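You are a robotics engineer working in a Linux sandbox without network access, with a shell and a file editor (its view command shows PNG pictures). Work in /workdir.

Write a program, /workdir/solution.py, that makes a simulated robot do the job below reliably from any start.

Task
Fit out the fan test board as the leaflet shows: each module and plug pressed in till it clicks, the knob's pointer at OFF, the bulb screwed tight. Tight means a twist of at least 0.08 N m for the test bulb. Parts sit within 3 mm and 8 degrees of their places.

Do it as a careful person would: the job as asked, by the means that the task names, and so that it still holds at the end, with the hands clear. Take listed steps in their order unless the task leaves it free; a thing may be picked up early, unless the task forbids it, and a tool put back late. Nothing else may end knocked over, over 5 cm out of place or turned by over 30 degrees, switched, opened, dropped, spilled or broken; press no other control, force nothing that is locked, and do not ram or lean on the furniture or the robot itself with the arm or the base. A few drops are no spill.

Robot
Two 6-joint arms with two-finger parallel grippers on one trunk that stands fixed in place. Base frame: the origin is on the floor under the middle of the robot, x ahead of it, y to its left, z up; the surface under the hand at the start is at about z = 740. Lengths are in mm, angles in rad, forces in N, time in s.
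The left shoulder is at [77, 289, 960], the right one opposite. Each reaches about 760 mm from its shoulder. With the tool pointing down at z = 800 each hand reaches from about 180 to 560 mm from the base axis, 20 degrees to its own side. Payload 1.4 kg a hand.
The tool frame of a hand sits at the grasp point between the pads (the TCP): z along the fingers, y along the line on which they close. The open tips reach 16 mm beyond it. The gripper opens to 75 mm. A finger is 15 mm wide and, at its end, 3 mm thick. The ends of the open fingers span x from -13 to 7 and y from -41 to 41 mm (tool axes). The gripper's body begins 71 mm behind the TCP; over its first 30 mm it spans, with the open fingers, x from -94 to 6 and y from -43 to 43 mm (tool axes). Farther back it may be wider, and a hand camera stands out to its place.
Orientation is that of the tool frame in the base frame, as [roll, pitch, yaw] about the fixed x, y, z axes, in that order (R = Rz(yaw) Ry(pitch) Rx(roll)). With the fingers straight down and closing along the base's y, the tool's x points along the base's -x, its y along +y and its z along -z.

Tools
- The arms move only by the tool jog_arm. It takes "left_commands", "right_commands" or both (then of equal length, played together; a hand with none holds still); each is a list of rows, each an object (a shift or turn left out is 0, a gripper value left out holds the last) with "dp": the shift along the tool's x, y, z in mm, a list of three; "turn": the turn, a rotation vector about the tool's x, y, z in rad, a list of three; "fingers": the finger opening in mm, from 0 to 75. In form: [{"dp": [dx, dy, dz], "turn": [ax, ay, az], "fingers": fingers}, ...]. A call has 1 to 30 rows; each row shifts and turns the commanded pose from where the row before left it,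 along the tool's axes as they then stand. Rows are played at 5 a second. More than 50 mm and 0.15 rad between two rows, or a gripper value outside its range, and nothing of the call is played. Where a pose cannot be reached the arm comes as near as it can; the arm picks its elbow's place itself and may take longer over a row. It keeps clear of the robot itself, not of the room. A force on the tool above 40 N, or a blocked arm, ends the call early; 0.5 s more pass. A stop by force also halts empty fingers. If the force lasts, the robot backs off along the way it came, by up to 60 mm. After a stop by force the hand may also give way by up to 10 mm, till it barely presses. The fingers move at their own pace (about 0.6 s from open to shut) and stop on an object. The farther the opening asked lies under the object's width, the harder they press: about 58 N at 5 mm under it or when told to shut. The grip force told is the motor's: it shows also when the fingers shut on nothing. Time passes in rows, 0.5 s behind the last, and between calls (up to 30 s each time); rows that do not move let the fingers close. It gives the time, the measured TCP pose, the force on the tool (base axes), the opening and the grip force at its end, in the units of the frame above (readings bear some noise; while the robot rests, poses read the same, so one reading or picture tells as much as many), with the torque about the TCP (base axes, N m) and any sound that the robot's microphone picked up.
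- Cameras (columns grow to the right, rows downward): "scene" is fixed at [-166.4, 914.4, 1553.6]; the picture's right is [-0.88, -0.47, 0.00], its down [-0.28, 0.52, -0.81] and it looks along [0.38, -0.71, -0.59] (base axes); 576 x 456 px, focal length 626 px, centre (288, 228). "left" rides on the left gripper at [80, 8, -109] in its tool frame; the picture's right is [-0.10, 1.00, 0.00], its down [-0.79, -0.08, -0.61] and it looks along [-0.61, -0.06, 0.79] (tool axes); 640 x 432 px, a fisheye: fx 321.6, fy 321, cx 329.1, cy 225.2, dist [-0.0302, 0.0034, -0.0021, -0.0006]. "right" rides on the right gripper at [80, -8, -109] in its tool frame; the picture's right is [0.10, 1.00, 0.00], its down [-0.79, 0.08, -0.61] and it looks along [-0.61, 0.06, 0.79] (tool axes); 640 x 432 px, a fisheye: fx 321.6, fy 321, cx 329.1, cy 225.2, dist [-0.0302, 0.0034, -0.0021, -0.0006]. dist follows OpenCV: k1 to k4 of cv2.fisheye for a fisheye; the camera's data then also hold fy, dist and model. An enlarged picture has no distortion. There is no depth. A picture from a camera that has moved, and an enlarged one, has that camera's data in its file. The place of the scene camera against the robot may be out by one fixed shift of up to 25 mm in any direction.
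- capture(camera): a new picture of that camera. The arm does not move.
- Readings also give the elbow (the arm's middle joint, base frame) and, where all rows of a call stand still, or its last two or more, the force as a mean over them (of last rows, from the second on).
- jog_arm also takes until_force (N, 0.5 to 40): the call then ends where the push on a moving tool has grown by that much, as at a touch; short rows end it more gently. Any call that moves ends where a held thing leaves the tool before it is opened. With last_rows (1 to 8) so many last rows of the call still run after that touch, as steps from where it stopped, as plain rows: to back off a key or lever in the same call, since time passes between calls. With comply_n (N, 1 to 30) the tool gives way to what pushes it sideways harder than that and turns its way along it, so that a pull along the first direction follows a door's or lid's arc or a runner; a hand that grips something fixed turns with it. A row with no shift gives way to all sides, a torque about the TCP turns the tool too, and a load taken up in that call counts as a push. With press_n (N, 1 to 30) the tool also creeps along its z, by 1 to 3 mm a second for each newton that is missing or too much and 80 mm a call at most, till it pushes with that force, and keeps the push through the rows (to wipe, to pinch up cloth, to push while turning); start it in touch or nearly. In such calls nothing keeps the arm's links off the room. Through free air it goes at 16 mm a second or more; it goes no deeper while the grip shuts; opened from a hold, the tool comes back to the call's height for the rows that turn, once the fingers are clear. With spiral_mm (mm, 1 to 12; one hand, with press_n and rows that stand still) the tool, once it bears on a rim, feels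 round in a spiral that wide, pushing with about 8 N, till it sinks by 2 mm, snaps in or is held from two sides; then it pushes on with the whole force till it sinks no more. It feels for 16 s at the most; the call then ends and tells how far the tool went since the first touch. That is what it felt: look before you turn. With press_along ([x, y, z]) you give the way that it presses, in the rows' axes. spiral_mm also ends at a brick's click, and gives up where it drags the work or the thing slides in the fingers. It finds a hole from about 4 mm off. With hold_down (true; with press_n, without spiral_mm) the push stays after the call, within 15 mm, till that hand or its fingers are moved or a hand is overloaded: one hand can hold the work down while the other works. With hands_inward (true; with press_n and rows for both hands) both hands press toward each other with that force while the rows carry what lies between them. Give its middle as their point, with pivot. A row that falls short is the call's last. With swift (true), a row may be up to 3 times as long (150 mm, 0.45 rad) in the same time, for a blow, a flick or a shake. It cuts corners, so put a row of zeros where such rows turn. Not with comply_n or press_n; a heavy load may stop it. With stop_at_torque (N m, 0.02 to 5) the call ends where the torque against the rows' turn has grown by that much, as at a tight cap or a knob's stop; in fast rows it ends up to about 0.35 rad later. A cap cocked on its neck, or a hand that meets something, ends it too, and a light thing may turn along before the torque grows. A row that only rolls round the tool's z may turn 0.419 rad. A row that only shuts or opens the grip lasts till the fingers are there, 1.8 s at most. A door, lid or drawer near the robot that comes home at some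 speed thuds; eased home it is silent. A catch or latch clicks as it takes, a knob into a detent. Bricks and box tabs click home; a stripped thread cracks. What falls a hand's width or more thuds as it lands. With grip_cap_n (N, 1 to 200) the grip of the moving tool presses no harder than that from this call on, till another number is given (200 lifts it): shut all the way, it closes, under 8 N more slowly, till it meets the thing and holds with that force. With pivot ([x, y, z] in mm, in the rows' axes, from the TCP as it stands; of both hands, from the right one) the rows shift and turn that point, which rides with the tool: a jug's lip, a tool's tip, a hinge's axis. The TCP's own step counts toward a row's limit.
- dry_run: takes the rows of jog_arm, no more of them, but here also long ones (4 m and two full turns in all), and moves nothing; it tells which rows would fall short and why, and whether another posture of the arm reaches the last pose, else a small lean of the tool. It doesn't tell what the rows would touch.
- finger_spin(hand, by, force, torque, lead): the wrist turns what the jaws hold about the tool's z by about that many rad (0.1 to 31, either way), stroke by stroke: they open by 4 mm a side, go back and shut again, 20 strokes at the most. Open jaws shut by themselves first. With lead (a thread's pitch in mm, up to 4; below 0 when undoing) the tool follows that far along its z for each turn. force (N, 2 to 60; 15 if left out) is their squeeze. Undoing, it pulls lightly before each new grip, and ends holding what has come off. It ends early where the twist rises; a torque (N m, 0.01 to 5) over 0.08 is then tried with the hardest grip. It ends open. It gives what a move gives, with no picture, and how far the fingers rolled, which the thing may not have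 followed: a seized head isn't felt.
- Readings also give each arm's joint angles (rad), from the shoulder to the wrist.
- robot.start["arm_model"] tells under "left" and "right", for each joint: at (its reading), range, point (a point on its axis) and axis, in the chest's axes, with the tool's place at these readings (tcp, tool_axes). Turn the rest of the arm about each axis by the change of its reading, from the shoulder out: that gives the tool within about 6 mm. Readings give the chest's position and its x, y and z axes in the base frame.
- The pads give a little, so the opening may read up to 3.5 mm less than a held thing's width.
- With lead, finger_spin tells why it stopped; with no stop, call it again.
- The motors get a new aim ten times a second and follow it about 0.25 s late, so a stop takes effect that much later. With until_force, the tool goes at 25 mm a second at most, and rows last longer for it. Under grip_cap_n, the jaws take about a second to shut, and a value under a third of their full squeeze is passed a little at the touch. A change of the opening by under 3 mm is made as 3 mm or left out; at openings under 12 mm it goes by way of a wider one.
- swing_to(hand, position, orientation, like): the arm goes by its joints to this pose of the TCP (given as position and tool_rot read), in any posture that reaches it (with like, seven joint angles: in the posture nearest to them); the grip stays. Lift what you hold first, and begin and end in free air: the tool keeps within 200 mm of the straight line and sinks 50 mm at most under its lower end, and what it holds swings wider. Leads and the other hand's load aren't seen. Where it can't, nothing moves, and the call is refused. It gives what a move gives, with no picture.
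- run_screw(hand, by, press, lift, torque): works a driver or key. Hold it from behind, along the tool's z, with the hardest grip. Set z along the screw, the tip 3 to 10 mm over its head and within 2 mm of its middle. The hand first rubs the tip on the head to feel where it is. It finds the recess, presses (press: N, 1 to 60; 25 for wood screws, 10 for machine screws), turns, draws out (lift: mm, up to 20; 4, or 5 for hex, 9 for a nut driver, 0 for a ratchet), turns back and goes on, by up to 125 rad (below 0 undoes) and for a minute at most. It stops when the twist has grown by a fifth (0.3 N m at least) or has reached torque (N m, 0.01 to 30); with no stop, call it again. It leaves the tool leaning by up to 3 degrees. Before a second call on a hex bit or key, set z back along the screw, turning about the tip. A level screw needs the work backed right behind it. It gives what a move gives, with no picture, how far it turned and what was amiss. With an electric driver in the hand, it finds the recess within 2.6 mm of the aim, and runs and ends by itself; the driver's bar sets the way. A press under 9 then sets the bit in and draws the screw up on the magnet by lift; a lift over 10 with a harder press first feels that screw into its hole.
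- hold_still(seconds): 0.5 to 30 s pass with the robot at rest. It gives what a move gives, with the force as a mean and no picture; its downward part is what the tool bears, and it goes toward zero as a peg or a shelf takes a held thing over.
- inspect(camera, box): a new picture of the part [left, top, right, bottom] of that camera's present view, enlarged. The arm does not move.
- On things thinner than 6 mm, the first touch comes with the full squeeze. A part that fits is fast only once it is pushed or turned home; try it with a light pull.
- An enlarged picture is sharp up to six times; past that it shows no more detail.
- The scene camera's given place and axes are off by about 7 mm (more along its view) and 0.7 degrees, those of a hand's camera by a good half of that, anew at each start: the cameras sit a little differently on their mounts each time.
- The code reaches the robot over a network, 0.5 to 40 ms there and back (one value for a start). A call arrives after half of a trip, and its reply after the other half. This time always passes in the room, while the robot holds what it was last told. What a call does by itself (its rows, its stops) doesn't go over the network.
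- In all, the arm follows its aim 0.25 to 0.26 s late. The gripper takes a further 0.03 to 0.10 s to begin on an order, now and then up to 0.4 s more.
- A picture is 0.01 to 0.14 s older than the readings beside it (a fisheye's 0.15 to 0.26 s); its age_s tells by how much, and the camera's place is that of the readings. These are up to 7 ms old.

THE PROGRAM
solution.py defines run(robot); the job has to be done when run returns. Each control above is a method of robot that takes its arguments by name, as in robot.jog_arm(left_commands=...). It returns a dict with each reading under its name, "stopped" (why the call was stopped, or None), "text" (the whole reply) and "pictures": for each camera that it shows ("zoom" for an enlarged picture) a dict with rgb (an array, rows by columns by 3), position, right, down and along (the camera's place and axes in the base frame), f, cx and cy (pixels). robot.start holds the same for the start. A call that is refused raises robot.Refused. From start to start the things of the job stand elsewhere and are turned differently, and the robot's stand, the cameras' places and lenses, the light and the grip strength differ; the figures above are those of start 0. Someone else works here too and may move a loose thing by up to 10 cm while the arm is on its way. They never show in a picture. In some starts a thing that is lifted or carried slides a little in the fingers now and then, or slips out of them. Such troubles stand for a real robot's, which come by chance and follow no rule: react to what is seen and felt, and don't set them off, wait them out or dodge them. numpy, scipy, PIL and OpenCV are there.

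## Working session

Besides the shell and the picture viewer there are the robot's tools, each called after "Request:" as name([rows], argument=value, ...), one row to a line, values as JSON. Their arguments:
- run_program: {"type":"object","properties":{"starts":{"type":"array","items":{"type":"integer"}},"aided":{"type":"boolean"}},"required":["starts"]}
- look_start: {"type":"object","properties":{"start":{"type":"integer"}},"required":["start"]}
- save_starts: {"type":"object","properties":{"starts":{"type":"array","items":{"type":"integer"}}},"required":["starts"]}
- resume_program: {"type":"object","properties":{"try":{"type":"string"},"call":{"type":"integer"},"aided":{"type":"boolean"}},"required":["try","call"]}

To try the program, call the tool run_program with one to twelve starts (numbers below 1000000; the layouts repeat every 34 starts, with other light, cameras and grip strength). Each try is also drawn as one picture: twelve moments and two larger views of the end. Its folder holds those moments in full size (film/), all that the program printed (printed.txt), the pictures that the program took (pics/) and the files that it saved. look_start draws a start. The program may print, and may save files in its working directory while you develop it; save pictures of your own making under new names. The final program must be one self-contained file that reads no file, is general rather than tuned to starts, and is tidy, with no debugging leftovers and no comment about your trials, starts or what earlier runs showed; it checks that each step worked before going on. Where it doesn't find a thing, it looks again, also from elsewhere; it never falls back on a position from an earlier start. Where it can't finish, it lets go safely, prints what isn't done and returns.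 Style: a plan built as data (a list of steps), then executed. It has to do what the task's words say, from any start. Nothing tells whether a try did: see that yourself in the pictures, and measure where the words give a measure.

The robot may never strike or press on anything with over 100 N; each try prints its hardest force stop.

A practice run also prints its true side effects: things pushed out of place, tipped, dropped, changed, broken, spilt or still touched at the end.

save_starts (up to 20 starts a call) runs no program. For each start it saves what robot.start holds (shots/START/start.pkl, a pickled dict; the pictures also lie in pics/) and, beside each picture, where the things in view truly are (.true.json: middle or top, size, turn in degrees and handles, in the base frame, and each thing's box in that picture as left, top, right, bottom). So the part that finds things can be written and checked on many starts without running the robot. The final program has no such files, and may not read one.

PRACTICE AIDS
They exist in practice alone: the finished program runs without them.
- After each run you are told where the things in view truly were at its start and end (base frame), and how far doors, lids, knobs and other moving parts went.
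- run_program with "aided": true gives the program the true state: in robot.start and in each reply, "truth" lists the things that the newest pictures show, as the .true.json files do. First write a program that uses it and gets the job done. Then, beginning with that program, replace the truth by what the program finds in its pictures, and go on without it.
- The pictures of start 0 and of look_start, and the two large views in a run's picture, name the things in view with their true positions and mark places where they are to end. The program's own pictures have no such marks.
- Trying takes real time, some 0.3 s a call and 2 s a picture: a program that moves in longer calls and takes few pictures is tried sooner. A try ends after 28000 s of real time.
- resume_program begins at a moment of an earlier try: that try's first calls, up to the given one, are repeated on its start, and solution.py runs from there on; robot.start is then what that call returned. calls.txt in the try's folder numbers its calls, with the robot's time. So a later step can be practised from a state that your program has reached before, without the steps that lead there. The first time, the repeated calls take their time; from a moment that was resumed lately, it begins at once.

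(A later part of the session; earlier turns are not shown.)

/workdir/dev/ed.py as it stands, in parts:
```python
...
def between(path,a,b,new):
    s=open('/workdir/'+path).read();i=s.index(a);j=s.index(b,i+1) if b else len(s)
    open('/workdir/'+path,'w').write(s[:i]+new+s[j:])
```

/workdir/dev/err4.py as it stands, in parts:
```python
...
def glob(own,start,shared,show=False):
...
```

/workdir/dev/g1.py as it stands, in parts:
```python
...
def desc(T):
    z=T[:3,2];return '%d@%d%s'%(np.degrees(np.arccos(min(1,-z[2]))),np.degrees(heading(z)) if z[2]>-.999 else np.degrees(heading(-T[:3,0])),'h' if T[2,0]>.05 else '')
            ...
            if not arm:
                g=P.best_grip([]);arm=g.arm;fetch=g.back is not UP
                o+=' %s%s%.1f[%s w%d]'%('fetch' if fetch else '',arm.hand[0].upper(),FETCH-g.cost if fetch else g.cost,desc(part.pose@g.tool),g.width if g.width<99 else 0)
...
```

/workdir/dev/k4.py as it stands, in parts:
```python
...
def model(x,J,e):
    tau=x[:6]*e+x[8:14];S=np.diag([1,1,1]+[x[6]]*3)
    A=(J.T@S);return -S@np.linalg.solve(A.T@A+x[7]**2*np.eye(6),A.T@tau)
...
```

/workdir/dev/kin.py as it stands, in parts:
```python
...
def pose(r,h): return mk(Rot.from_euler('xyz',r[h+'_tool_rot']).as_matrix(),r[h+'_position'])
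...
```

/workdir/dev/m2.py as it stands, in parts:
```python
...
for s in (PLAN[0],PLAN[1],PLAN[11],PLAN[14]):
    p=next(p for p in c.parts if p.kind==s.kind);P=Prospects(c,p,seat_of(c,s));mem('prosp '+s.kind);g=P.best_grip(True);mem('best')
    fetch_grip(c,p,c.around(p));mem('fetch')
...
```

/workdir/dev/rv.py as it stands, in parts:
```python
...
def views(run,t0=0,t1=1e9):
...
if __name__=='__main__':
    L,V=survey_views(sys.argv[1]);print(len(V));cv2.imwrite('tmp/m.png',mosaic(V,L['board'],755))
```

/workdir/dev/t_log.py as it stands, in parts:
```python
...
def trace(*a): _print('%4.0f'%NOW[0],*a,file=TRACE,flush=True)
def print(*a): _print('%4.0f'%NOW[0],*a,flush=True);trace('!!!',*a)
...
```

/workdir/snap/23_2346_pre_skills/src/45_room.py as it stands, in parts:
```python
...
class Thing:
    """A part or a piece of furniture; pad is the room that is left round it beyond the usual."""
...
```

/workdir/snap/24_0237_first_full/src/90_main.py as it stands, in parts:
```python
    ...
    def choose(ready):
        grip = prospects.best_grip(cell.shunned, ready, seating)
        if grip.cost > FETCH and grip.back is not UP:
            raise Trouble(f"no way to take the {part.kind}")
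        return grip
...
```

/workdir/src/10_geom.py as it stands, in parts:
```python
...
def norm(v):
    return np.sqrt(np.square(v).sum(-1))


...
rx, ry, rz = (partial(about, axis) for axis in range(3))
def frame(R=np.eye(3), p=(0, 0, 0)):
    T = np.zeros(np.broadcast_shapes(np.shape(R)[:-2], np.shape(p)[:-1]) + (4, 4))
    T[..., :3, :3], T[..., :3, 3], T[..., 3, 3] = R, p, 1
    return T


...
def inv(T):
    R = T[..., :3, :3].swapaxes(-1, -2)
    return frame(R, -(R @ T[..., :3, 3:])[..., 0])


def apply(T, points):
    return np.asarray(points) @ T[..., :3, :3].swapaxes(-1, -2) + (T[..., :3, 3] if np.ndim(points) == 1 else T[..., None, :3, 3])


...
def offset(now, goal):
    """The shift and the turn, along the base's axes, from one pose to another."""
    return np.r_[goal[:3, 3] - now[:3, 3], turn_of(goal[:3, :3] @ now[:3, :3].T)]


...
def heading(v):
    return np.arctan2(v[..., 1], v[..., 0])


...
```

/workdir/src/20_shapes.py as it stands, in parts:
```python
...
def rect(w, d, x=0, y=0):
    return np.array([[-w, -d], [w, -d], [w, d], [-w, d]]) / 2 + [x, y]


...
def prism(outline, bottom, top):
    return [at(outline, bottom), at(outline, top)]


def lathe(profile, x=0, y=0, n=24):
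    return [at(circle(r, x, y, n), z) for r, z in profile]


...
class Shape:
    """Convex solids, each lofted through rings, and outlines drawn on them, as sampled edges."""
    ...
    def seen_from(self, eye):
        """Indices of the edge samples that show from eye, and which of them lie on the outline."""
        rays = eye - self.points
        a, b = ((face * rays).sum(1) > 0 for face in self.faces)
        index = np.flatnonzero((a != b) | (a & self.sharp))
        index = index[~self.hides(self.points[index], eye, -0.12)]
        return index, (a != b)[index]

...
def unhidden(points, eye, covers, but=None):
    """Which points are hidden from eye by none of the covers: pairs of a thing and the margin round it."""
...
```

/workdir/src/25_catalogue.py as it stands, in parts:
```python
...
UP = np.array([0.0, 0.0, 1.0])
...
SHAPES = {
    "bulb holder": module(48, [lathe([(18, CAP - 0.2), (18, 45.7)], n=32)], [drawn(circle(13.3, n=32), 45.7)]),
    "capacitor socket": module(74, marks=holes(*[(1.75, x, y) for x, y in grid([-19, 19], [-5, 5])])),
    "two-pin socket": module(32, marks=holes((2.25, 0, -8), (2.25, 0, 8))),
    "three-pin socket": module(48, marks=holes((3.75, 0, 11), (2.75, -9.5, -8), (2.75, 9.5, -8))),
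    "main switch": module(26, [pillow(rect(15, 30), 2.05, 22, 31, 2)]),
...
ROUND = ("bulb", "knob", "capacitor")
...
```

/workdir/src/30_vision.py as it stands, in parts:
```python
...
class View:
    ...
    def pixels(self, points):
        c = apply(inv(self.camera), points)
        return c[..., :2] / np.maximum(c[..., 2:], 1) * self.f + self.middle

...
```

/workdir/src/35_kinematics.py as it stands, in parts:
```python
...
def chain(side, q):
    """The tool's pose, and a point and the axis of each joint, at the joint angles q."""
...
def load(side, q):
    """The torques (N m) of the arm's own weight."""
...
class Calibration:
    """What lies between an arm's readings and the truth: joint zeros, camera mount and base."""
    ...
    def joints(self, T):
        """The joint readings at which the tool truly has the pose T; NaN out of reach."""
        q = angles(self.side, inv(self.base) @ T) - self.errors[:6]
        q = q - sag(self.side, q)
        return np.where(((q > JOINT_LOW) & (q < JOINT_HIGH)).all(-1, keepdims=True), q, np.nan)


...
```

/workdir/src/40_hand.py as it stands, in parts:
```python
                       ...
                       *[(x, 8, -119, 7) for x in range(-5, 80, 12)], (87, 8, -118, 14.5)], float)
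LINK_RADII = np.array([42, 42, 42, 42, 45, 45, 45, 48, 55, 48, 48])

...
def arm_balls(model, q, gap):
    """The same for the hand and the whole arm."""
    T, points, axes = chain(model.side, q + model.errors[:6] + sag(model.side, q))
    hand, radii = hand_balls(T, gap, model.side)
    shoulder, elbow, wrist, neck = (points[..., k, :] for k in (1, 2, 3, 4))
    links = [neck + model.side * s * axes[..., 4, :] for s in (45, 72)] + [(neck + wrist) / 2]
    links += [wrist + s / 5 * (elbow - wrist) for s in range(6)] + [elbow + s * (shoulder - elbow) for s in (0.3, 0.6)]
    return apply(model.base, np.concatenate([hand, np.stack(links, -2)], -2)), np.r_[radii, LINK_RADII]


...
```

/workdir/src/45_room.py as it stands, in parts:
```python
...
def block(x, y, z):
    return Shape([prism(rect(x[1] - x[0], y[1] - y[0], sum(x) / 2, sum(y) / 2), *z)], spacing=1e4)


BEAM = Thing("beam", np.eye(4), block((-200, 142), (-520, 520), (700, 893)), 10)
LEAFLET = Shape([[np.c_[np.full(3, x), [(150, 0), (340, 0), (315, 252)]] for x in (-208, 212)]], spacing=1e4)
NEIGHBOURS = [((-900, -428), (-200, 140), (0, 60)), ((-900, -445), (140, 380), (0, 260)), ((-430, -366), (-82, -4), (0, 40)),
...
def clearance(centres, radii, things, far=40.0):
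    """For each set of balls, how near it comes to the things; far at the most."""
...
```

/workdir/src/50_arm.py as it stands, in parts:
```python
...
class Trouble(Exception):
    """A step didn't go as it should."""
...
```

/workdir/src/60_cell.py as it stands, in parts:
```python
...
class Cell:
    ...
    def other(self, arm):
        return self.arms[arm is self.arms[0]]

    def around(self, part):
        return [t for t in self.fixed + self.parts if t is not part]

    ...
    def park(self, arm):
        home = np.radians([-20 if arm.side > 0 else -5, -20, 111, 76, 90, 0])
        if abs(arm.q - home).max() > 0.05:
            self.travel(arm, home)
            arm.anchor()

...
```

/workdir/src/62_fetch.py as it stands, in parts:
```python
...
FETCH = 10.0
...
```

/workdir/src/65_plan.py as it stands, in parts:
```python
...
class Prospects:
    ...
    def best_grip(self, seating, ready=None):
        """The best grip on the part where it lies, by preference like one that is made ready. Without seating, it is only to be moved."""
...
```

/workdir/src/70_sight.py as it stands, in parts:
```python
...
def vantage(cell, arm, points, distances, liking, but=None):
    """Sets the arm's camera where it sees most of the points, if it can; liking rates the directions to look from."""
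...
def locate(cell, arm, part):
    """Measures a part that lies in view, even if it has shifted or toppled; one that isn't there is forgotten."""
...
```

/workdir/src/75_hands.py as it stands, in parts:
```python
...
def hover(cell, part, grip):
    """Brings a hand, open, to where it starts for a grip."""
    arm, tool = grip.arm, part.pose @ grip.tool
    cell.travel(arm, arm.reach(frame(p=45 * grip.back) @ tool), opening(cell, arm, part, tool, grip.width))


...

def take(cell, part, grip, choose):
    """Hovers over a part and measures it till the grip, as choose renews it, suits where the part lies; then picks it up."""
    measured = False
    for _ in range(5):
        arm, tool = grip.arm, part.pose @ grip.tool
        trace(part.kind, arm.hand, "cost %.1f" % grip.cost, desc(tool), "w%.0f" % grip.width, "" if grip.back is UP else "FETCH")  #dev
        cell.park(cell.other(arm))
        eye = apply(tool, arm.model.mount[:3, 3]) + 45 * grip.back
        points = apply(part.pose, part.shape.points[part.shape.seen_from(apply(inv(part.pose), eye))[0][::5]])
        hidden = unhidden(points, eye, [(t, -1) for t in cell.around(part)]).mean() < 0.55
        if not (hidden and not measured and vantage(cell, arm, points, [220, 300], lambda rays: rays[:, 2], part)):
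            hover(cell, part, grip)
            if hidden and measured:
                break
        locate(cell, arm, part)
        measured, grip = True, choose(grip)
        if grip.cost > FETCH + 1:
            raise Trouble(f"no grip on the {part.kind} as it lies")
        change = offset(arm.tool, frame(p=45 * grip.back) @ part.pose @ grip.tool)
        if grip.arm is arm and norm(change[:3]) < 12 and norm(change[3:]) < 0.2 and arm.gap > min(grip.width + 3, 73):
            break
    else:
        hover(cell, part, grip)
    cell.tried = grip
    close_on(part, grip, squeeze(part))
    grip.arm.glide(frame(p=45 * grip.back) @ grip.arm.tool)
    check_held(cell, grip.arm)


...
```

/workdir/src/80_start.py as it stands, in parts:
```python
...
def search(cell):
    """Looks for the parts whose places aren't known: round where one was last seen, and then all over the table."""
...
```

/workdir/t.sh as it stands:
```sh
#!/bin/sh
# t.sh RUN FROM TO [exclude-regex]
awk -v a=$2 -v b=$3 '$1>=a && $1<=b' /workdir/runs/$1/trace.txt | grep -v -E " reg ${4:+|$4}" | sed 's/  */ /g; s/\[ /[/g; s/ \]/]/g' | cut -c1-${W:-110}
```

```bash
cd /workdir && cat > dev/s5.py <<'EOF'
from dev.lib import *
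import re
ok,bad,why=[],[],Counter()
for k in (1,6):
    for side,path,r in pickle.load(open(f'runs/031_start{k}/dry.pkl','rb')):
        m=re.search(r'\(row (\d+): ([^;]*);',r['text'])
        if not m: ok+=[(side,q) for q in path[5::3]];continue
        n=int(m[1]);why[m[2]]+=1;ok+=[(side,q) for q in path[max(n-5,0):n]];bad.append((side,path[n],path[n-1],m[2]))
print(why,len(ok))
def feats(side,q):
    m=Calibration(side);c,r=arm_balls(m,q,40.);T,P,A=chain(side,q);return c*[1,side,1],r,P*[1,side,1]
for s,q,q1,w in bad[:70]:
    c,r,P=feats(s,q);print(w[-14:],np.degrees(q).round(),'wrist',P[3].round(),'neck',P[4].round(),'beam %.0f'%clearance(c,r,[BEAM],300))
pickle.dump((ok,bad),open('tmp/dry.pkl','wb'))
EOF
python3 -m dev.s5
```

```text
Counter({"the arm would meet the robot's body": 44}) 5368
e robot's body [ 49.  11. 146.   1. 136.  66.] wrist [ 205.  135. 1015.] neck [223. 114. 946.] beam 13
e robot's body [ 37. -13. 141.  50. 130.  23.] wrist [ 212.  185. 1115.] neck [ 215.  183. 1041.] beam 54
e robot's body [  6. -17. 133.  81. 103.  17.] wrist [ 248.  282. 1158.] neck [ 226.  284. 1087.] beam 17
e robot's body [ 33. -22. 145.  44. 126.  26.] wrist [ 195.  214. 1123.] neck [ 210.  204. 1051.] beam 39
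e robot's body [-20. -19. 153.  38.  48.  18.] wrist [ 202.  352. 1084.] neck [ 213.  356. 1011.] beam 39
e robot's body [  8.  -4. 147.  36. 109.  22.] wrist [ 255.  271. 1064.] neck [257. 271. 990.] beam 12
e robot's body [ -7. -17. 141.  58.  60. -23.] wrist [ 240.  321. 1126.] neck [ 238.  321. 1052.] beam 37
e robot's body [ 22. -12. 138.  65. 131.  42.] wrist [ 243.  226. 1123.] neck [ 230.  231. 1050.] beam 50
e robot's body [ 46. -14. 152.  41. 144. -12.] wrist [ 175.  181. 1073.] neck [176. 180. 999.] beam 33
e robot's body [ 29.  13. 142.  46. 140.  28.] wrist [ 267.  186. 1021.] neck [243. 199. 952.] beam 11
e robot's body [ -1. -14. 161.  30. 101. -99.] wrist [ 200.  304. 1043.] neck [203. 304. 969.] beam 5
e robot's body [ 49.  20. 141.  -8. 118.  70.] wrist [222. 114. 996.] neck [243.  89. 929.] beam 12
e robot's body [  9.  22. 153.  14.  43.  72.] wrist [256. 268. 964.] neck [243. 270. 891.] beam 11
e robot's body [ -15.   -1.  155.   32.  110. -105.] wrist [ 229.  346. 1030.] neck [221. 344. 956.] beam 4
e robot's body [ 26.  49. 115.  78. 108. 102.] wrist [372. 151. 915.] neck [313. 179. 881.] beam 10
e robot's body [ 54.  20. 124.  17.  51. -15.] wrist [ 238.   54. 1046.] neck [252.  34. 976.] beam 0
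e robot's body [ 33. -17. 142.  72. 131.  59.] wrist [ 208.  203. 1120.] neck [ 190.  215. 1049.] beam 22
e robot's body [ -1.  18. 132.  78. 152.  48.] wrist [ 335.  305. 1030.] neck [281. 304. 980.] beam 19
e robot's body [ 24. -18. 147.  33.  84.   6.] wrist [ 211.  232. 1101.] neck [ 231.  223. 1031.] beam 30
e robot's body [ 44.  18. 144.  44. 154.  25.] wrist [228. 136. 998.] neck [205. 159. 931.] beam 8
e robot's body [  3. -20. 142.  79.  71. 107.] wrist [ 229.  290. 1132.] neck [ 204.  291. 1062.] beam 12
e robot's body [-24. -13. 143.  79.  52. -89.] wrist [ 231.  376. 1104.] neck [ 198.  361. 1040.] beam -4
e robot's body [ 10.  33. 145.  30.  46.  98.] wrist [290. 260. 939.] neck [255. 266. 874.] beam 1
e robot's body [ 25.  -3. 153.  28. 143.  -4.] wrist [ 223.  224. 1041.] neck [226. 223. 967.] beam 29
e robot's body [ 33.  -5. 135.  67.  59.  -7.] wrist [ 249.  179. 1113.] neck [ 231.  191. 1042.] beam -14
e robot's body [ 21.   3. 147.  46. 111.  37.] wrist [ 254.  224. 1039.] neck [234. 232. 969.] beam 10
e robot's body [ 49.  11. 146.   1. 136.  66.] wrist [ 205.  134. 1015.] neck [222. 114. 946.] beam 13
e robot's body [-14.  23. 138.  65.  36.  -2.] wrist [313. 361. 991.] neck [262. 349. 939.] beam 19
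e robot's body [ 31. -13. 163.   7.  67. -41.] wrist [ 176.  230. 1035.] neck [200. 216. 967.] beam 4
e robot's body [ -8. -17. 151.  29.  44.   2.] wrist [ 219.  322. 1084.] neck [ 240.  325. 1013.] beam 24
e robot's body [ -2.  37. 129.  60. 131.  28.] wrist [358. 308. 949.] neck [306. 307. 896.] beam 12
e robot's body [ 34.  -9. 151.  80.  45.  45.] wrist [ 208.  201. 1064.] neck [ 166.  229. 1009.] beam -1
e robot's body [  3.  34. 129.  59.  50.   4.] wrist [357. 283. 961.] neck [307. 286. 906.] beam 12
e robot's body [ -7. -22. 137.  67.  51. -29.] wrist [ 228.  321. 1157.] neck [ 225.  320. 1083.] beam 50
e robot's body [  5.  14. 140.  51.  31. -11.] wrist [ 305.  279. 1020.] neck [273. 281. 954.] beam 17
e robot's body [-28. -16. 161.  77.  26.  37.] wrist [ 180.  365. 1048.] neck [137. 341. 993.] beam 0
e robot's body [ 39.  -3. 144.  44. 145.  17.] wrist [ 220.  170. 1073.] neck [216. 173. 999.] beam 39
e robot's body [-18.  13. 136.  51. 117. -13.] wrist [ 305.  380. 1038.] neck [281. 372. 969.] beam 5
e robot's body [ 23.  17. 138.  79. 138.   5.] wrist [ 295.  202. 1016.] neck [240. 225. 973.] beam 21
e robot's body [ 16.   4. 163. -13.  82. -25.] wrist [206. 259. 998.] neck [237. 250. 932.] beam 10
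e robot's body [-13.  -6. 142.  64.  69. -93.] wrist [ 262.  345. 1089.] neck [ 238.  340. 1019.] beam 10
e robot's body [ 44.  33. 113.  57.  53. -66.] wrist [ 311.   58. 1011.] neck [290.  78. 943.] beam 10
e robot's body [ 46.  -5. 137.  72. 119.  33.] wrist [ 212.  141. 1105.] neck [ 191.  163. 1038.] beam 2
e robot's body [-18. -13. 136.  68.  49.  -5.] wrist [ 249.  360. 1134.] neck [ 235.  355. 1061.] beam 46
```

```bash
cd /workdir && cat > dev/s6.py <<'EOF'
from dev.lib import *
ok,bad=pickle.load(open('tmp/dry.pkl','rb'))
def feats(side,q):
    m=Calibration(side);c,r=arm_balls(m,q,40.);T,P,A=chain(side,q);c=c*[1,side,1];P=P*[1,side,1]
    n=len(r)-len(LINK_RADII)+3;h,hr=c[:n],r[:n]
    f=[(cdist(h,[[60,300,z]]).min(1)-hr).min() for z in (915,960)]+[(cdist(h,np.linspace(P[1],P[2],8)).min(1)-hr).min(),clearance(c,r,[BEAM],300)]
    return np.array(f)
B=np.array([feats(s,q) for s,q,_,_ in bad]);O=np.array([feats(s,q) for s,q in ok]);Q=np.degrees([q for s,q in ok])
print(B[np.argsort(B[:,1])].round().T)
for z in (0,1,2):
  for R in (90,100,110,120,130,140,150):
    for b in (8,14,20):
        miss=((B[:,z]>R)&(B[:,3]>b)).sum()
        if miss<4: print(z,R,b,miss,((O[:,z]<R)|(O[:,3]<b)).mean().round(3))
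EOF
python3 -m dev.s6
```

```text
[[ 72.  82.  60.  79.  76.  59.  70.  64.  78.  93.  83.  64.  55.  72.  73.  70.  59.  77.  95.  89.  66.  68. 105. 118. 115.  75. 116.  98.  98. 105. 126. 104. 125.
  124. 130. 111. 151. 151. 157. 201. 201. 225. 221. 233.]
 [ 51.  56.  56.  57.  58.  59.  59.  59.  59.  59.  61.  61.  62.  63.  63.  64.  64.  65.  66.  69.  70.  71.  72.  77.  78.  81.  89.  95. 101. 107. 108. 110. 113.
  114. 126. 132. 153. 180. 187. 192. 192. 221. 232. 245.]
 [ 32.  40.  38.  48.  46.  43.  40.  46.  40.  39.  44.  44.  46.  45.  43.  44.  46.  46.  51.  38.  53.  58.  41.  31.  36.  30.  40.  35.  76.  88.  81.  91.  94.
   75. 106. 109. 129. 150. 167. 163. 163. 185. 213. 212.]
 [ 12.  37.   0.  39.  22.  -1.  39.  29.  54.  50.  50.  24.   8.  -4.  39.  30.  11.  17.  33.  19.  12.  10.   2.  46. -14.  17.  19.  21.  12.   5.   5.  10.   4.
   12.  10.   4.  11.   1.  10.  13.  13.  12.   0.  10.]]
0 100 14 2 0.037
0 100 20 1 0.051
0 110 14 2 0.047
0 110 20 1 0.059
0 120 14 0 0.061
0 120 20 0 0.07
0 130 14 0 0.077
0 130 20 0 0.086
0 140 14 0 0.103
0 140 20 0 0.11
0 150 14 0 0.137
0 150 20 0 0.143
1 90 14 1 0.041
1 90 20 1 0.055
1 100 14 0 0.05
1 100 20 0 0.063
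1 110 14 0 0.062
1 110 20 0 0.073
1 120 14 0 0.082
1 120 20 0 0.091
1 130 14 0 0.106
1 130 20 0 0.114
1 140 14 0 0.137
1 140 20 0 0.145
1 150 14 0 0.188
1 150 20 0 0.194
2 90 14 0 0.075
2 90 20 0 0.086
2 100 14 0 0.099
2 100 20 0 0.107
2 110 14 0 0.132
2 110 20 0 0.14
2 120 14 0 0.173
2 120 20 0 0.181
2 130 14 0 0.236
2 130 20 0 0.243
2 140 14 0 0.313
2 140 20 0 0.319
2 150 14 0 0.404
2 150 20 0 0.409
```

```bash
cd /workdir && cat > dev/_e.py <<'EOF'
from dev.ed import *
sub('src/45_room.py','''BEAM = Thing("beam", np.eye(4), block((-200, 142), (-520, 520), (700, 893)), 10)
''','''SHOULDERS = [lathe([(62, 880), (62, 985), (25, 1022)], 60, y, 12) for y in (-300, 300)]
BEAM = Thing("beam", np.eye(4), Shape([prism(rect(342, 1040, -29, 0), 700, 893), *SHOULDERS], spacing=1e4), 22)
''')
sub('src/40_hand.py','45, 45, 45, 48, 55, 48, 48])','45, 45, 45, 48, 55, 48])')
sub('src/40_hand.py','[elbow + s * (shoulder - elbow) for s in (0.3, 0.6)]','[elbow + 0.3 * (shoulder - elbow)]')
between('src/75_hands.py','def take(cell','    cell.tried = grip\n','''def take(cell, part, grip, choose):
    """Hovers over a part and measures it till the grip, as choose renews it, suits where the part lies; then picks it up."""
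    for looks in range(6):
        arm, tool, cell.tried = grip.arm, part.pose @ grip.tool, grip
        trace(part.kind, arm.hand, "cost %.1f" % grip.cost, desc(tool), "w%.0f" % grip.width, "" if grip.back is UP else "FETCH")  #dev
        cell.park(cell.other(arm))
        eye = apply(tool, arm.model.mount[:3, 3]) + 45 * grip.back
        points = apply(part.pose, part.shape.points[part.shape.seen_from(apply(inv(part.pose), eye))[0][::5]])
        hidden = unhidden(points, eye, [(t, -1) for t in cell.around(part)]).mean() < 0.55
        if not (hidden and not looks and vantage(cell, arm, points, [220, 300], lambda rays: rays[:, 2], part)):
            hover(cell, part, grip)
            if hidden and looks or looks == 5:
                break
        before = part.pose
        locate(cell, arm, part)
        renewed = carried_over(part, grip, before) if looks else None
        grip = renewed or choose(grip)
        if grip.cost > FETCH + 1:
            raise Trouble(f"no grip on the {part.kind} as it lies")
        change = offset(arm.tool, frame(p=45 * grip.back) @ part.pose @ grip.tool)
        if grip.arm is arm and norm(change[:3]) < 12 and norm(change[3:]) < 0.2 and arm.gap > min(grip.width + 3, 73):
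            break
''')
sub('src/75_hands.py','def take(cell','''def carried_over(part, grip, before):
    """The same grip on a part that has been measured anew, if that has changed little but a round one's roll; else None."""
    roll = heading(part.pose[:3, :2].T @ before[:3, 0]) * (part.kind in ROUND)
    tool = frame(rz(roll)) @ grip.tool
    change = offset(before @ grip.tool, part.pose @ tool)
    reached = np.isfinite(grip.arm.model.joints(part.pose @ tool)).all()
    return grip._replace(tool=tool) if reached and norm(change[:3]) < 4 and norm(change[3:]) < 0.1 else None


def take(cell''')
sub('dev/g1.py','P.best_grip([])','P.best_grip(True)')
EOF
python3 -m dev._e; grep -n "ROUND =" src/*.py; (python3 -m dev.g1 1 3 4 6 7 8 > tmp/g1a.txt 2>&1 &) ; python3 -m dev.g1 10 11 13 15 16 17 > tmp/g1b.txt 2>&1; sleep 20; cat tmp/g1a.txt tmp/g1b.txt | grep -E "FAIL|STUCK|fetch|^[0-9]|Error" | cut -c1-190
```

```text
src/25_catalogue.py:87:ROUND = ("bulb", "knob", "capacitor")
1 [518. -26.] 22s
   fuse base: fetchL2.5[41@-7 w44] seat0.6[41@-87] 12s
3 [531. -87.] 25s
   rocker sw: fetchR2.5[32@-1 w44] seat0.8[32@88] 12s
   three-pin: fetchR2.5[59@18 w38] seat1.1[58@-3] 4s
4 [478.  76.] 17s
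6 [480. -18.] 39s
   bulb hold: fetchL2.5[62@-37 w35] seat1.2[62@-59] 5s
   capacitor: fetchR2.5[9@20 w23] put8.1 R1.4[31@-77h w23] seat1.6[59@75] 18s
   neon test: fetchR2.5[0@4 w22] put3.6 R0.2[14@-30 w22] seat0.3[14@0] 9s
7 [576.  35.] 25s
   capacitor: fetchR-2.2[32@12 w3] FAIL 7s
   three-pin: fetchR2.5[42@26 w41] put4.9 R0.6[37@119 w38] seat0.5[37@0] 10s
8 [476.  30.] 12s
10 [524.  84.] 14s
11 [423.  22.] 33s
   knob: fetchR2.5[0@-84 w24] seat0.2[1@-50] 16s
13 [529.  28.] 22s
   three-pin: fetchR2.5[37@14 w43] put4.2 R0.3[22@59 w38] seat0.3[22@0] 15s
15 [578.  28.] 43s
   two-pin s: fetchR2.5[51@9 w51] put5.7 R1.1[45@29 w32] seat0.7[45@0] 5s
   pilot lam: fetchL0.5[47@-31 w24] seat2.9[47@-21] 8s
   rocker sw: fetchL2.5[37@-4 w49] seat1.5[36@-65] 10s
   capacitor: fetchR2.5[47@32 w24] put8.9 L0.7[16@-143h w23] hand4.4[60@-113h+49@26] seat0.8[45@29] 12s
16 [464.  85.] 15s
17 [436. -49.] 26s
   fuse carr: fetchR2.4[38@101 w38] put6.1 L1.1[30@59h w38] seat1.1[59@-87] 14s
```

```bash
cd /workdir && W=170 ./t.sh 030_start4 1215 1400 'reg|seen|settled'
```

```text
1230 vantage 2.05 right [-0.9 -0.3 0.2] 260.0
1230 held 0.65 shown 0.56 [0.6 0.4 -0.2 -0.3 0.6 0.6]
1235 held 0.67 shown 0.42 [-0.1 0. 0.1 0.2 0.1 1.]
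1240 leaned [0. -0.5 -1.1 0.7 0.3 -0.1]
1242 leaned [-0.7 -0.8 -5.7 0.9 0.6 -0.2]
1246 F 13 [0.6 1.3 6. 0.3 -0.3 0.1] -1 
1247 F 20 [0.2 1.1 1.7 0.4 -0.1 0.1] 0 
1258 ===== capacitor
1258 capacitor right cost 0.6 39@24 w23 
1268 again 0.11: 0.00 0.00
1268 again 0.11: 0.00 0.00
1268 locate 0.11 shown 1.00 [-2.3 -2.8 -0.3 -1.7 0.9 38.6]
1268 !!! capacitor: the capacitor isn't where it was
1273 vantage 0.94 right [-0. 0. 1.] 320.0
1273 found 0 [] missing ['capacitor']
1273 found 1 [('capacitor', [485.0, -281.0, 761.0])] missing []
1273 capacitor right cost 0.3 7@97 w24 
1279 locate 0.68 shown 0.98 [-0.1 0.1 -0.8 0.8 -0.3 0.4]
1286 at grip [0.3 -0.1 0.9 0.2 -0.3 -0.] 40.0 24.0
1290 held 0.69 shown 0.72 [-0. 0.1 0.5 9.5 -0.3 9.9]
1290 carry ['enter 0.8']
1300 vantage 2.01 left [-0.5 0.8 0.2] 260.0
1300 held 0.65 shown 0.72 [-0.1 -0.1 0.1 -68.3 -0.7 -68.8]
1317 vantage 2.07 left [-0.8 0.5 0.4] 260.0
1317 held 0.68 shown 0.70 [0.3 -0. 0.1 5. 1.1 4.3]
1317 !!! capacitor: out of reach
1317 carry ['enter inf', 'hand_over inf', 'put_down 11.7']
1329 held 0.79 shown 0.70 [0.1 -0.2 -0.5 0.2 -0.8 0.4]
1334 put [1.5 -0.6 -0.4 0.3 0. -0.]
1336 capacitor left cost 0.3 16@-51 w24 
1348 again 0.04: 0.35 0.35
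1348 again 0.04: 0.55 0.56
1348 locate 0.04 shown 1.00 [0.9 -1.3 -1. -0.6 1.7 114.4]
1348 !!! capacitor: the capacitor isn't where it was
1353 vantage 0.93 left [0. 0. 1.] 320.0
1353 found 1 [('capacitor', [332.0, 29.0, 753.0])] missing []
1353 capacitor left cost 0.7 4@-6 w24 
1361 locate 0.73 shown 1.00 [0.8 0.9 -1.5 1.1 4.1 0.3]
1361 capacitor left cost 1.1 36@-95h w24 
1371 locate 0.69 shown 1.00 [0.6 0. 1.3 18.2 160.8 2.]
1377 at grip [-1. -1.2 0.7 -0.8 0.5 -0.2] 35.8 23.0
1380 held 0.76 shown 0.72 [-0.8 -0.1 1.3 -1.6 -1.1 -1.3]
1380 carry ['enter 1.3']
1395 vantage 2.16 right [-0.9 -0.2 0.4] 260.0
1395 held 0.65 shown 0.59 [-0.2 0.3 0.5 -11.4 1.3 -8.5]
```

```bash
cd /workdir && cat > dev/s7.py <<'EOF'
import sys,re,glob,numpy as np
for f in sorted(glob.glob('/workdir/runs/%s_start*/trace.txt'%sys.argv[1])):
    step='';prev='';out=[]
    for l in open(f):
        if '=====' in l: step=l.split('===== ')[1].strip()
        m=re.search(r'held ([\d.]+) shown ([\d.]+) \[(.*)\]',l)
        if m:
            x=np.array(m[3].split(),float);first='at grip' in prev
            if (np.linalg.norm(x[:3])>(5 if first else 2.5) or (np.linalg.norm(x[3:])>(12 if first else 5) and step not in('capacitor','knob','bulb'))) or float(m[1])<.52: out.append('   %s %s %s'%(step,'1st' if first else '',re.sub(' +',' ',l.strip())))
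        elif 'HEARD' in l or '!!!' in l and 'cpu' not in l and 'All parts' not in l and 'no way to take' not in l and 'go there' not in l or 'missed' in l: out.append('   %s %s'%(step,re.sub(' +',' ',l.strip())[:110]))
        if not re.search('reg |vantage',l): prev=l
    print(f.split('/')[-2]);print('\n'.join(out))
EOF
python3 -m dev.s7 030; python3 -m dev.s1 030 2>&1 | tail -12
```

```text
030_start1

030_start10
   three-pin socket 314 missed [-2.9 3.8 -0.2 0.7 2.2 0.2]
   pilot lamp 444 missed [-0.6 -1.1 -1. -3.3 0.3 -0.2]
   rocker switch 496 missed [-0.2 -0.1 -1.8 -0.4 -0.1 -0.1]
   bulb 710 missed [ 0.1 -0.4 -0.3 -0.9 0.5 -0.2]
   bulb 735 HEARD pop
   knob 1100 missed [-1. -0.9 -1. -0.4 1.1 0.4]
   knob 1109 missed [-0.8 -0.6 -1. -0.5 1.4 0.3]
   knob 1128 missed [-1.5 -0.8 0. 0.1 1.4 0.9]
   neon tester 1349 missed [ 0.5 -0.1 -0.9 -0.1 -0.3 0.2]
   neon tester 1358 missed [ 0.4 0.1 -0.6 0. -0.7 0.3]
   neon tester 1375 missed [-0.1 0. -1. -0.3 -0. 0. ]
   three-pin plug 1494 missed [-0.2 1. -0.5 0. 0.3 0. ]
   three-pin plug 1508 missed [-0.7 -0.7 -0.2 0.3 0.6 -0.2]
   three-pin plug 1525 missed [-1.8 1.4 0. 0.5 0.4 -0. ]
030_start11

030_start13
   two-pin socket 292 missed [-2.1 -1.3 -0.5 0. 0.7 -0.1]
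   three-pin socket 351 missed [-1.7 0.8 -1. -0.1 0.4 -0.3]
   three-pin socket 360 missed [-4.1 3.2 0.4 0.5 0.7 -0.5]
   three-pin socket  366 held 0.73 shown 0.85 [ 0.1 -0.1 0.2 -141.7 0.8 -110.9]
   capacitor 1275 missed [-3.3 1.1 -0. -0.5 0.5 1.3]
030_start15
   capacitor socket 265 !!! capacitor socket: the fingers can't get round the capacitor socket
   three-pin socket 437 !!! three-pin socket: the three-pin socket isn't where it was
   three-pin socket 492 missed [-0.2 1.8 0.1 0.6 0.4 0.5]
   pilot lamp 684 missed [ 0.3 0.1 -1.8 -0.8 0.6 0.1]
   bulb 971 HEARD pop
   knob 1356 missed [-1.2 1.8 -0.4 -0.3 0.8 -0.7]
   knob 1370 missed [-0.4 0.5 -0.7 -0.5 1.2 0.7]
   capacitor 1506 !!! capacitor: the fingers can't get round the capacitor
   capacitor 1st 1526 held 0.58 shown 1.00 [ 8. 0.9 6.1 0.9 12.5 1.6]
   capacitor  1537 held 0.59 shown 1.00 [ 2.2 -0.1 -3.3 0.3 0.9 -0.6]
   neon tester 1676 missed [-1.1 0.3 -0.5 -0.2 0.8 0.6]
   neon tester 1685 missed [-0.6 0. -0.5 -0.4 1. 0.6]
   neon tester 1700 missed [-0.2 -0.1 -1.7 -0.3 0.9 -0.3]
   three-pin plug 1794 missed [ 0.4 -0.2 -0.3 -0.2 -0.1 -0.2]
030_start16
   three-pin socket 368 missed [-2.3 2.6 -0. 0.7 0.6 0.3]
   rocker switch 637 missed [ 0.5 0.7 -1.5 -0.2 0.1 -0. ]
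   bulb 733 HEARD pop
   knob 1100 missed [-3.5 2.5 -0.8 0.5 0.4 -0.1]
   knob 1126 missed [ 0.1 0.7 -0.9 0.7 -0. 0.3]
   capacitor 1174 !!! capacitor: out of reach
   neon tester 1396 missed [-0.4 0.2 -0.6 -0.8 1. -0.1]
   neon tester 1409 missed [-1.8 -1.6 -0.4 -1.4 1.5 -0.2]
030_start17
   bulb holder 178 !!! bulb holder: the bulb holder isn't where it was
   fuse base 465 missed [-0.4 -0.5 -1.5 -0.5 0.1 -0.1]
   bulb 704 HEARD pop
   fuse carrier 1006 !!! fuse carrier: the fingers can't get round the fuse carrier
   fuse carrier 1083 !!! fuse carrier: the fingers can't get round the fuse carrier
   fuse carrier 1st 1213 held 0.42 shown 0.93 [ 0.7 0.6 -3. 0.3 2. 0.4]
   fuse carrier  1223 held 0.41 shown 0.95 [ 0.5 0.4 -1. 0.1 0.4 -0. ]
030_start3
   main switch 416 missed [ 0.1 0.5 -2.3 0.1 0.4 0.4]
   fuse base 477 missed [-0.7 -0.3 -1.1 0.6 0.3 -0.1]
   bulb 766 missed [-0.9 -1.4 0.3 -0.5 0.1 -0.2]
   bulb 1017 HEARD pop
   fuse carrier 1096 missed [ 0. 0.2 0.9 0.5 0.4 -0.2]
   fuse carrier 1105 missed [-0.4 0.1 1.2 0.9 1.3 -0.2]
   fuse carrier  1112 held 0.75 shown 0.80 [-2.2 -0.2 2. 0.1 -2.1 -0.4]
   neon tester 1347 missed [-0.5 0.1 -1. 0.2 0.4 0.1]
   neon tester 1360 missed [ -0.9 -0.1 -10.3 -0.2 1. 0.1]
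030_start4
   pilot lamp 513 missed [ 0.1 -0.2 -1.8 -0.6 0.4 0.4]
   bulb 734 HEARD pop
   capacitor 1268 !!! capacitor: the capacitor isn't where it was
   capacitor 1317 !!! capacitor: out of reach
   capacitor 1348 !!! capacitor: the capacitor isn't where it was
030_start6
   fuse base 438 missed [-0.3 0.2 -1.5 -0. 0.5 0.2]
   bulb 710 HEARD pop
   knob 1054 missed [-0.6 -0.4 -0.9 0. 0.5 1.1]
   capacitor 1266 !!! FAILED capacitor Trouble("the capacitor couldn't be fitted")
   three-pin plug 1346 missed [ 0.5 -0.5 -0.7 -0.4 0.2 -0.2]
   three-pin plug 1358 missed [-0.5 -0.4 -0.6 -0.2 0.7 -0.3]
030_start7
   bulb holder 216 missed [-2.6 0.7 0.1 0.2 0.7 -0.2]
   pilot lamp  564 held 0.66 shown 0.87 [ 2.6 0.9 -1.1 -1.3 3.4 -1. ]
   pilot lamp  570 held 0.64 shown 0.88 [ 2.5 1.1 -2.4 -0.5 2.2 -0.5]
   pilot lamp  583 held 0.74 shown 0.85 [-6.4 -2.2 4.2 1.6 -7.4 1.5]
   pilot lamp  635 held 0.83 shown 0.86 [-4.3 -1.6 1.8 2.1 -6.3 1.7]
   pilot lamp 681 missed [-0.3 3.2 0.2 1.3 0.2 0.3]
   bulb 912 missed [-2.8 -1.1 1.2 -1. 1.3 0.3]
   fuse carrier 1336 missed [ 0.4 -0. 0.6 0.6 1. 0. ]
   fuse carrier 1345 missed [-0.1 -0.1 0.8 0.8 1.3 0. ]
   knob 1412 missed [-2. -1.2 -1.1 -0. 0.5 0.4]
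   capacitor 1504 !!! FAILED capacitor Trouble("the capacitor couldn't be fitted")
   neon tester 1566 missed [ 0.2 -0.4 -0.5 -0.5 -0. 0.5]
   neon tester 1575 missed [-0.4 0.2 -0.5 -0.1 0.5 -0.1]
   three-pin plug 1684 missed [ 0.4 0.5 -0.8 0.1 0.4 0.5]
   three-pin plug 1701 missed [ 1.4 0.8 -0.8 0. 0.1 0.5]
   three-pin plug  1707 held 0.71 shown 0.81 [ 2.1 -0.3 -2.8 0. 1.4 0.3]
030_start8
   two-pin socket 275 missed [-0.3 0.8 1.8 1.6 1.2 -0.3]
   two-pin socket  284 held 0.66 shown 0.78 [-12. 0.3 4.2 0.3 -17.6 -1.1]
   two-pin socket  286 held 0.67 shown 0.85 [ 7.9 0.5 -2.4 -1.1 11.7 -0.3]
   two-pin socket  308 held 0.58 shown 0.87 [ 2.6 0.5 -2.4 -0.4 2.3 -0.2]
   two-pin socket 308 missed [ 1.7 1.9 5.6 2.6 -0.8 0.3]
   two-pin socket  316 held 0.73 shown 0.85 [-6. 0.5 4.1 -1.3 -6.8 -1.3]
   fuse base 488 missed [-0.5 -0. -1.9 0.5 0.4 0.1]
   pilot lamp 540 missed [ 0.1 -0.4 -0.3 -0.7 0. -0.1]
   rocker switch  628 held 0.54 shown 0.87 [ 5.7 0.1 2.1 -0.2 17.1 0. ]
   rocker switch  632 held 0.59 shown 0.87 [ -6.9 0.1 -0.1 0.2 -17.3 -0.1]
   rocker switch  678 held 0.50 shown 0.87 [ 0.8 -0.1 -1.6 0.1 0.3 0.1]
   rocker switch  684 held 0.57 shown 0.87 [ 6.1 -0.3 2.6 0.2 18.5 -0.1]
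   rocker switch  688 held 0.62 shown 0.88 [ -7.5 0.2 0.1 0. -18.4 0.1]
   rocker switch  706 held 0.49 shown 0.88 [-0.8 0.2 -0.6 -0.3 -2.1 0.1]
   rocker switch 706 missed [-0.8 0.3 -0.6 1.9 0.5 -0.1]
   rocker switch  708 held 0.57 shown 0.76 [-6.8 0. -0.8 0.1 0.5 -0.1]
   rocker switch  712 held 0.54 shown 0.88 [ 7.6 -0.2 0.6 0.2 0.9 0.1]
   rocker switch  721 held 0.56 shown 0.78 [-6.6 0.2 -3.5 -0. -2.6 -0. ]
   rocker switch  736 held 0.72 shown 0.87 [ 6.4 0. 4.2 -0.1 2.5 -0.1]
   rocker switch  758 held 0.50 shown 0.87 [-0.3 0.1 1.4 -0.2 1.1 0.1]
   rocker switch  772 held 0.51 shown 0.87 [-0.5 0.3 -0. -0.4 -0.8 -0.1]
   rocker switch 772 missed [-1.7 -1. -0.6 0.6 0.9 0.1]
   bulb 1083 !!! bulb: the fingers can't get round the bulb
   knob 1284 missed [-1.9 -0.6 -0.8 0.3 1.1 -0.8]
   knob 1294 missed [-0.6 -0.5 -1.2 -0.6 0.8 -1. ]
Traceback (most recent call last):
  File "/workdir/dev/s1.py", line 3, in <module>
    L=pickle.load(open(f'/workdir/runs/{sys.argv[1]}/log.pkl','rb'))
                  ~~~~^^^^^^^^^^^^^^^^^^^^^^^^^^^^^^^^^^^^^^^^^^^^^
FileNotFoundError: [Errno 2] No such file or directory: '/workdir/runs/030/log.pkl'
```

```bash
cd /workdir && W=150 ./t.sh 030_start8 240 345 'reg '; W=150 ./t.sh 030_start13 305 420 'reg '
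```

```text
 248 locate 0.78 shown 1.00 [1.1 0.2 -0.8 -0.1 -0.4 0.1]
 252 at grip [-0.3 0.9 -0.1 0.1 0. 0.1] 60.2 44.0
 256 held 0.74 shown 0.84 [-0.2 -0.1 0.5 0.2 -0.1 0.4]
 256 carry ['enter 0.7']
 265 held 0.67 shown 0.84 [0.4 0. -0.3 0. 0.4 0.2]
 265 seen [-3.7 -2.3 16. 0.3 0.3 -0.1]
 269 settled 0.8 [0.1 -0.2 0.6 -0.3 -0.3 0.]
 269 held 0.69 shown 0.85 [1.6 -0.7 -0.6 1.2 2.3 0.7]
 269 seen [-0.5 1.2 1.9 2. 1. -0.5]
 270 settled 0.4 [-0. -0. -0.1 0.7 0.2 0.2]
 273 leaned [-0. 0. 1.5 0.6 0.6 0.1]
 274 leaned [-1.7 0.8 1.4 0.7 0.9 0.3]
 275 held 0.66 shown 0.85 [0.9 -0.3 -0.5 0.5 1.2 0.7]
 275 missed [-0.3 0.8 1.8 1.6 1.2 -0.3]
 277 held 0.62 shown 0.86 [1.4 -0.1 -0.6 0.1 2. 0.2]
 277 seen [-1.5 1.5 3.5 3.6 1.6 -0.4]
 284 settled 2.6 [-0.1 -0.7 1.2 0.1 0.1 -0.1]
 284 held 0.66 shown 0.78 [-12. 0.3 4.2 0.3 -17.6 -1.1]
 284 seen [0.6 -11.7 -4.7 -17.5 -0.2 0.2]
 286 held 0.67 shown 0.85 [7.9 0.5 -2.4 -1.1 11.7 -0.3]
 286 seen [-2.1 4.6 19.7 11.4 -0.7 0.3]
 289 held 0.66 shown 0.85 [0.6 -0.2 -0.5 0.2 0.5 0.2]
 289 seen [-0.4 -0.3 17.8 0.6 0.1 -0.3]
 295 settled 0.6 [0.2 0.1 1.3 0.5 0.1 -0.1]
 295 held 0.69 shown 0.85 [1.5 -0.6 -0.6 1. 2.2 0.6]
 295 seen [-0.7 1.3 2.5 2.7 1.2 -0.5]
 299 settled 0.5 [0.2 -0.2 -0. -0. -0.1 -0.]
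 299 held 0.64 shown 0.86 [1.5 -0.1 -0.7 0.3 1.9 0.8]
 299 seen [0.1 1. 1.3 1.9 0.4 -0.6]
 302 settled 0.8 [-0. -0.1 -1. 0.3 -0.4 0.]
 305 leaned [0.3 1.3 3.3 0.3 -0.4 0.2]
 307 leaned [-1.5 1.9 3.7 0.5 0. 0.2]
 308 held 0.58 shown 0.87 [2.6 0.5 -2.4 -0.4 2.3 -0.2]
 308 missed [1.7 1.9 5.6 2.6 -0.8 0.3]
 310 carry ['enter inf', 'hand_over inf', 'put_down 4.0']
 316 held 0.73 shown 0.85 [-6. 0.5 4.1 -1.3 -6.8 -1.3]
 320 put [-0.8 0.1 0.1 0. 0. -0.]
 322 two-pin socket right cost 0.5 22@59 w32 
 327 locate 0.81 shown 1.00 [0.2 0.6 -0.7 0. -0.2 0.4]
 332 at grip [0.1 -0.2 -0.4 -0.1 -0.2 0.1] 48.0 32.0
 335 held 0.84 shown 0.80 [-0.1 0.1 0.1 -0.1 -0. 0.3]
 335 carry ['enter 0.4']
 340 held 0.71 shown 0.80 [-0. 0.1 0.2 -0. 0.3 0.1]
 340 seen [-1.1 -1.3 16.7 0.3 0.2 -0.2]
 306 leaned [-1.3 -0.5 -15. -0.5 1.2 0.3]
 310 F 13 [0.3 -0.5 1.5 0.1 0.1 0.1] -1 
 311 F 20 [-0.3 -0.5 -0.2 0.1 0.3 0.2] 0 
 316 ===== three-pin socket
 316 three-pin socket left cost 1.4 52@30 w48 
 325 locate 0.80 shown 1.00 [-0. 0.5 -1.3 0.3 -0.2 0.1]
 330 at grip [-0.9 1. -0.7 -0. 0.5 0.2] 63.6 48.0
 334 held 0.82 shown 0.85 [0. -0.5 -0.2 -0.1 0.1 -0.3]
 334 carry ['enter 1.0']
 341 held 0.65 shown 0.85 [0.5 0. -0.3 0.1 1. -0.]
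 341 seen [-1.5 3.2 14.4 0. 1.3 -0.1]
 344 settled 0.8 [0.3 0.3 -0.1 -0.3 0.3 -0.1]
 344 held 0.70 shown 0.85 [-0. -0.1 0. -0. 0. 0.]
 344 seen [0.8 1.6 0.3 -0.3 0.3 0.2]
 345 settled 0.6 [-0.1 -0.1 -0.3 -0.6 0.6 -0.3]
 345 held 0.71 shown 0.85 [0. 0. -0. 0.1 0. -0.]
 345 seen [-0.1 -0.2 -0.2 -0.7 0.7 -0.3]
 345 settled 0.8 [-0.1 -0.2 -0.2 -0.7 0.7 -0.3]
 348 leaned [-1.9 0.4 -0.3 -0.2 1.2 -0.5]
 350 leaned [-0.8 1.6 -0.7 -0.3 1.2 -0.3]
 351 held 0.68 shown 0.75 [-0.2 0.1 -0.3 -0.2 -1. 0.2]
 351 missed [-1.7 0.8 -1. -0.1 0.4 -0.3]
 353 held 0.71 shown 0.85 [0.3 -0. 0.3 0. 1. -0.1]
 353 seen [-2. 1.2 -0.8 -0.4 1.2 -0.2]
 354 settled 0.9 [0.2 0.1 1. -0.7 0.6 -0.1]
 354 held 0.71 shown 0.85 [-0. -0. 0.1 0.1 -0. -0.]
 354 seen [0.1 -0.1 0.9 -0.8 0.7 -0.1]
 354 settled 0.5 [0.1 -0.1 0.9 -0.8 0.7 -0.1]
 357 leaned [-4.7 3.1 0.2 0.4 2. -0.4]
 359 leaned [-4.2 3.4 0.1 0.4 2. -0.5]
 360 held 0.69 shown 0.85 [-0.7 0. 0.1 -0. -1.3 0.1]
 360 missed [-4.1 3.2 0.4 0.5 0.7 -0.5]
 366 vantage 1.58 right [-0.3 -0.9 0.2] 260.0
 366 held 0.73 shown 0.85 [0.1 -0.1 0.2 -141.7 0.8 -110.9]
 366 seen [-3.8 3.1 0.1 1.3 -0.5 179.5]
 366 carry ['enter inf', 'hand_over inf', 'put_down 5.0']
 379 held 0.76 shown 0.85 [0.2 -0.1 -0.1 0.1 0.1 0.1]
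 383 put [0.9 -2.9 -0.4 -0.9 -0.3 -0.1]
 386 three-pin socket right cost 0.7 22@90 w48 
 396 locate 0.88 shown 1.00 [0.7 -0.6 -1.1 -0.1 -0. 180.]
 396 three-pin socket left cost 1.2 52@-89 w48 
 407 locate 0.80 shown 1.00 [-0.6 0.5 0.1 -0.1 0.1 0.1]
 411 at grip [-0.1 -0.8 -0.5 0.1 -0. -0.2] 63.9 48.0
 415 held 0.84 shown 0.85 [-0.2 -0.4 0.1 -0. 0.2 -0.1]
 415 carry ['enter 1.1']
```

```bash
cd /workdir && cat > dev/v9.py <<'EOF'
"""RUN t0 t1 [kind]: crops round the held (or named) part, with the pose believed before the shot and the one after"""
from dev.rv import *
L,V=views(sys.argv[1],float(sys.argv[2]),float(sys.argv[3]));ims=[];S=L['shots']
for v in V:
    m=v.shot;n=next(i for i,s in enumerate(S) if s is m);k=m['part']
    if k is None:
        if len(sys.argv)<5: continue
        ks=[i for i,(kd,p) in enumerate(m['parts']) if kd.startswith(sys.argv[4])]
        if not ks: continue
        k=min(ks,key=lambda i:norm(v.pixels(m['parts'][i][1][:3,3])-v.size/2))
    kind,pose=m['parts'][k];sh=SHAPES[kind];c=v.pixels(apply(pose,sh.centre));r=1.25*sh.radius*v.f/norm(apply(pose,sh.centre)-v.eye)
    M=np.array([[150/r,0,150-c[0]*150/r],[0,150/r,150-c[1]*150/r]]);im=cv2.warpAffine((255*(v.rgb[...,::-1]/255.)**.7).astype(np.uint8),M,(300,300),flags=cv2.INTER_CUBIC)
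    cv2.putText(im,'%d %s'%(m['time'],m['hand'][0]),(3,14),0,.5,(0,0,255),1);ims.append(im)
ims+=[ims[0]*0]*(-len(ims)%5);cv2.imwrite('tmp/m.png',np.vstack([np.hstack(ims[i:i+5]) for i in range(0,len(ims),5)]))
EOF
python3 -m dev.v9 030_start8 250 330
```

```text
(no output)
```

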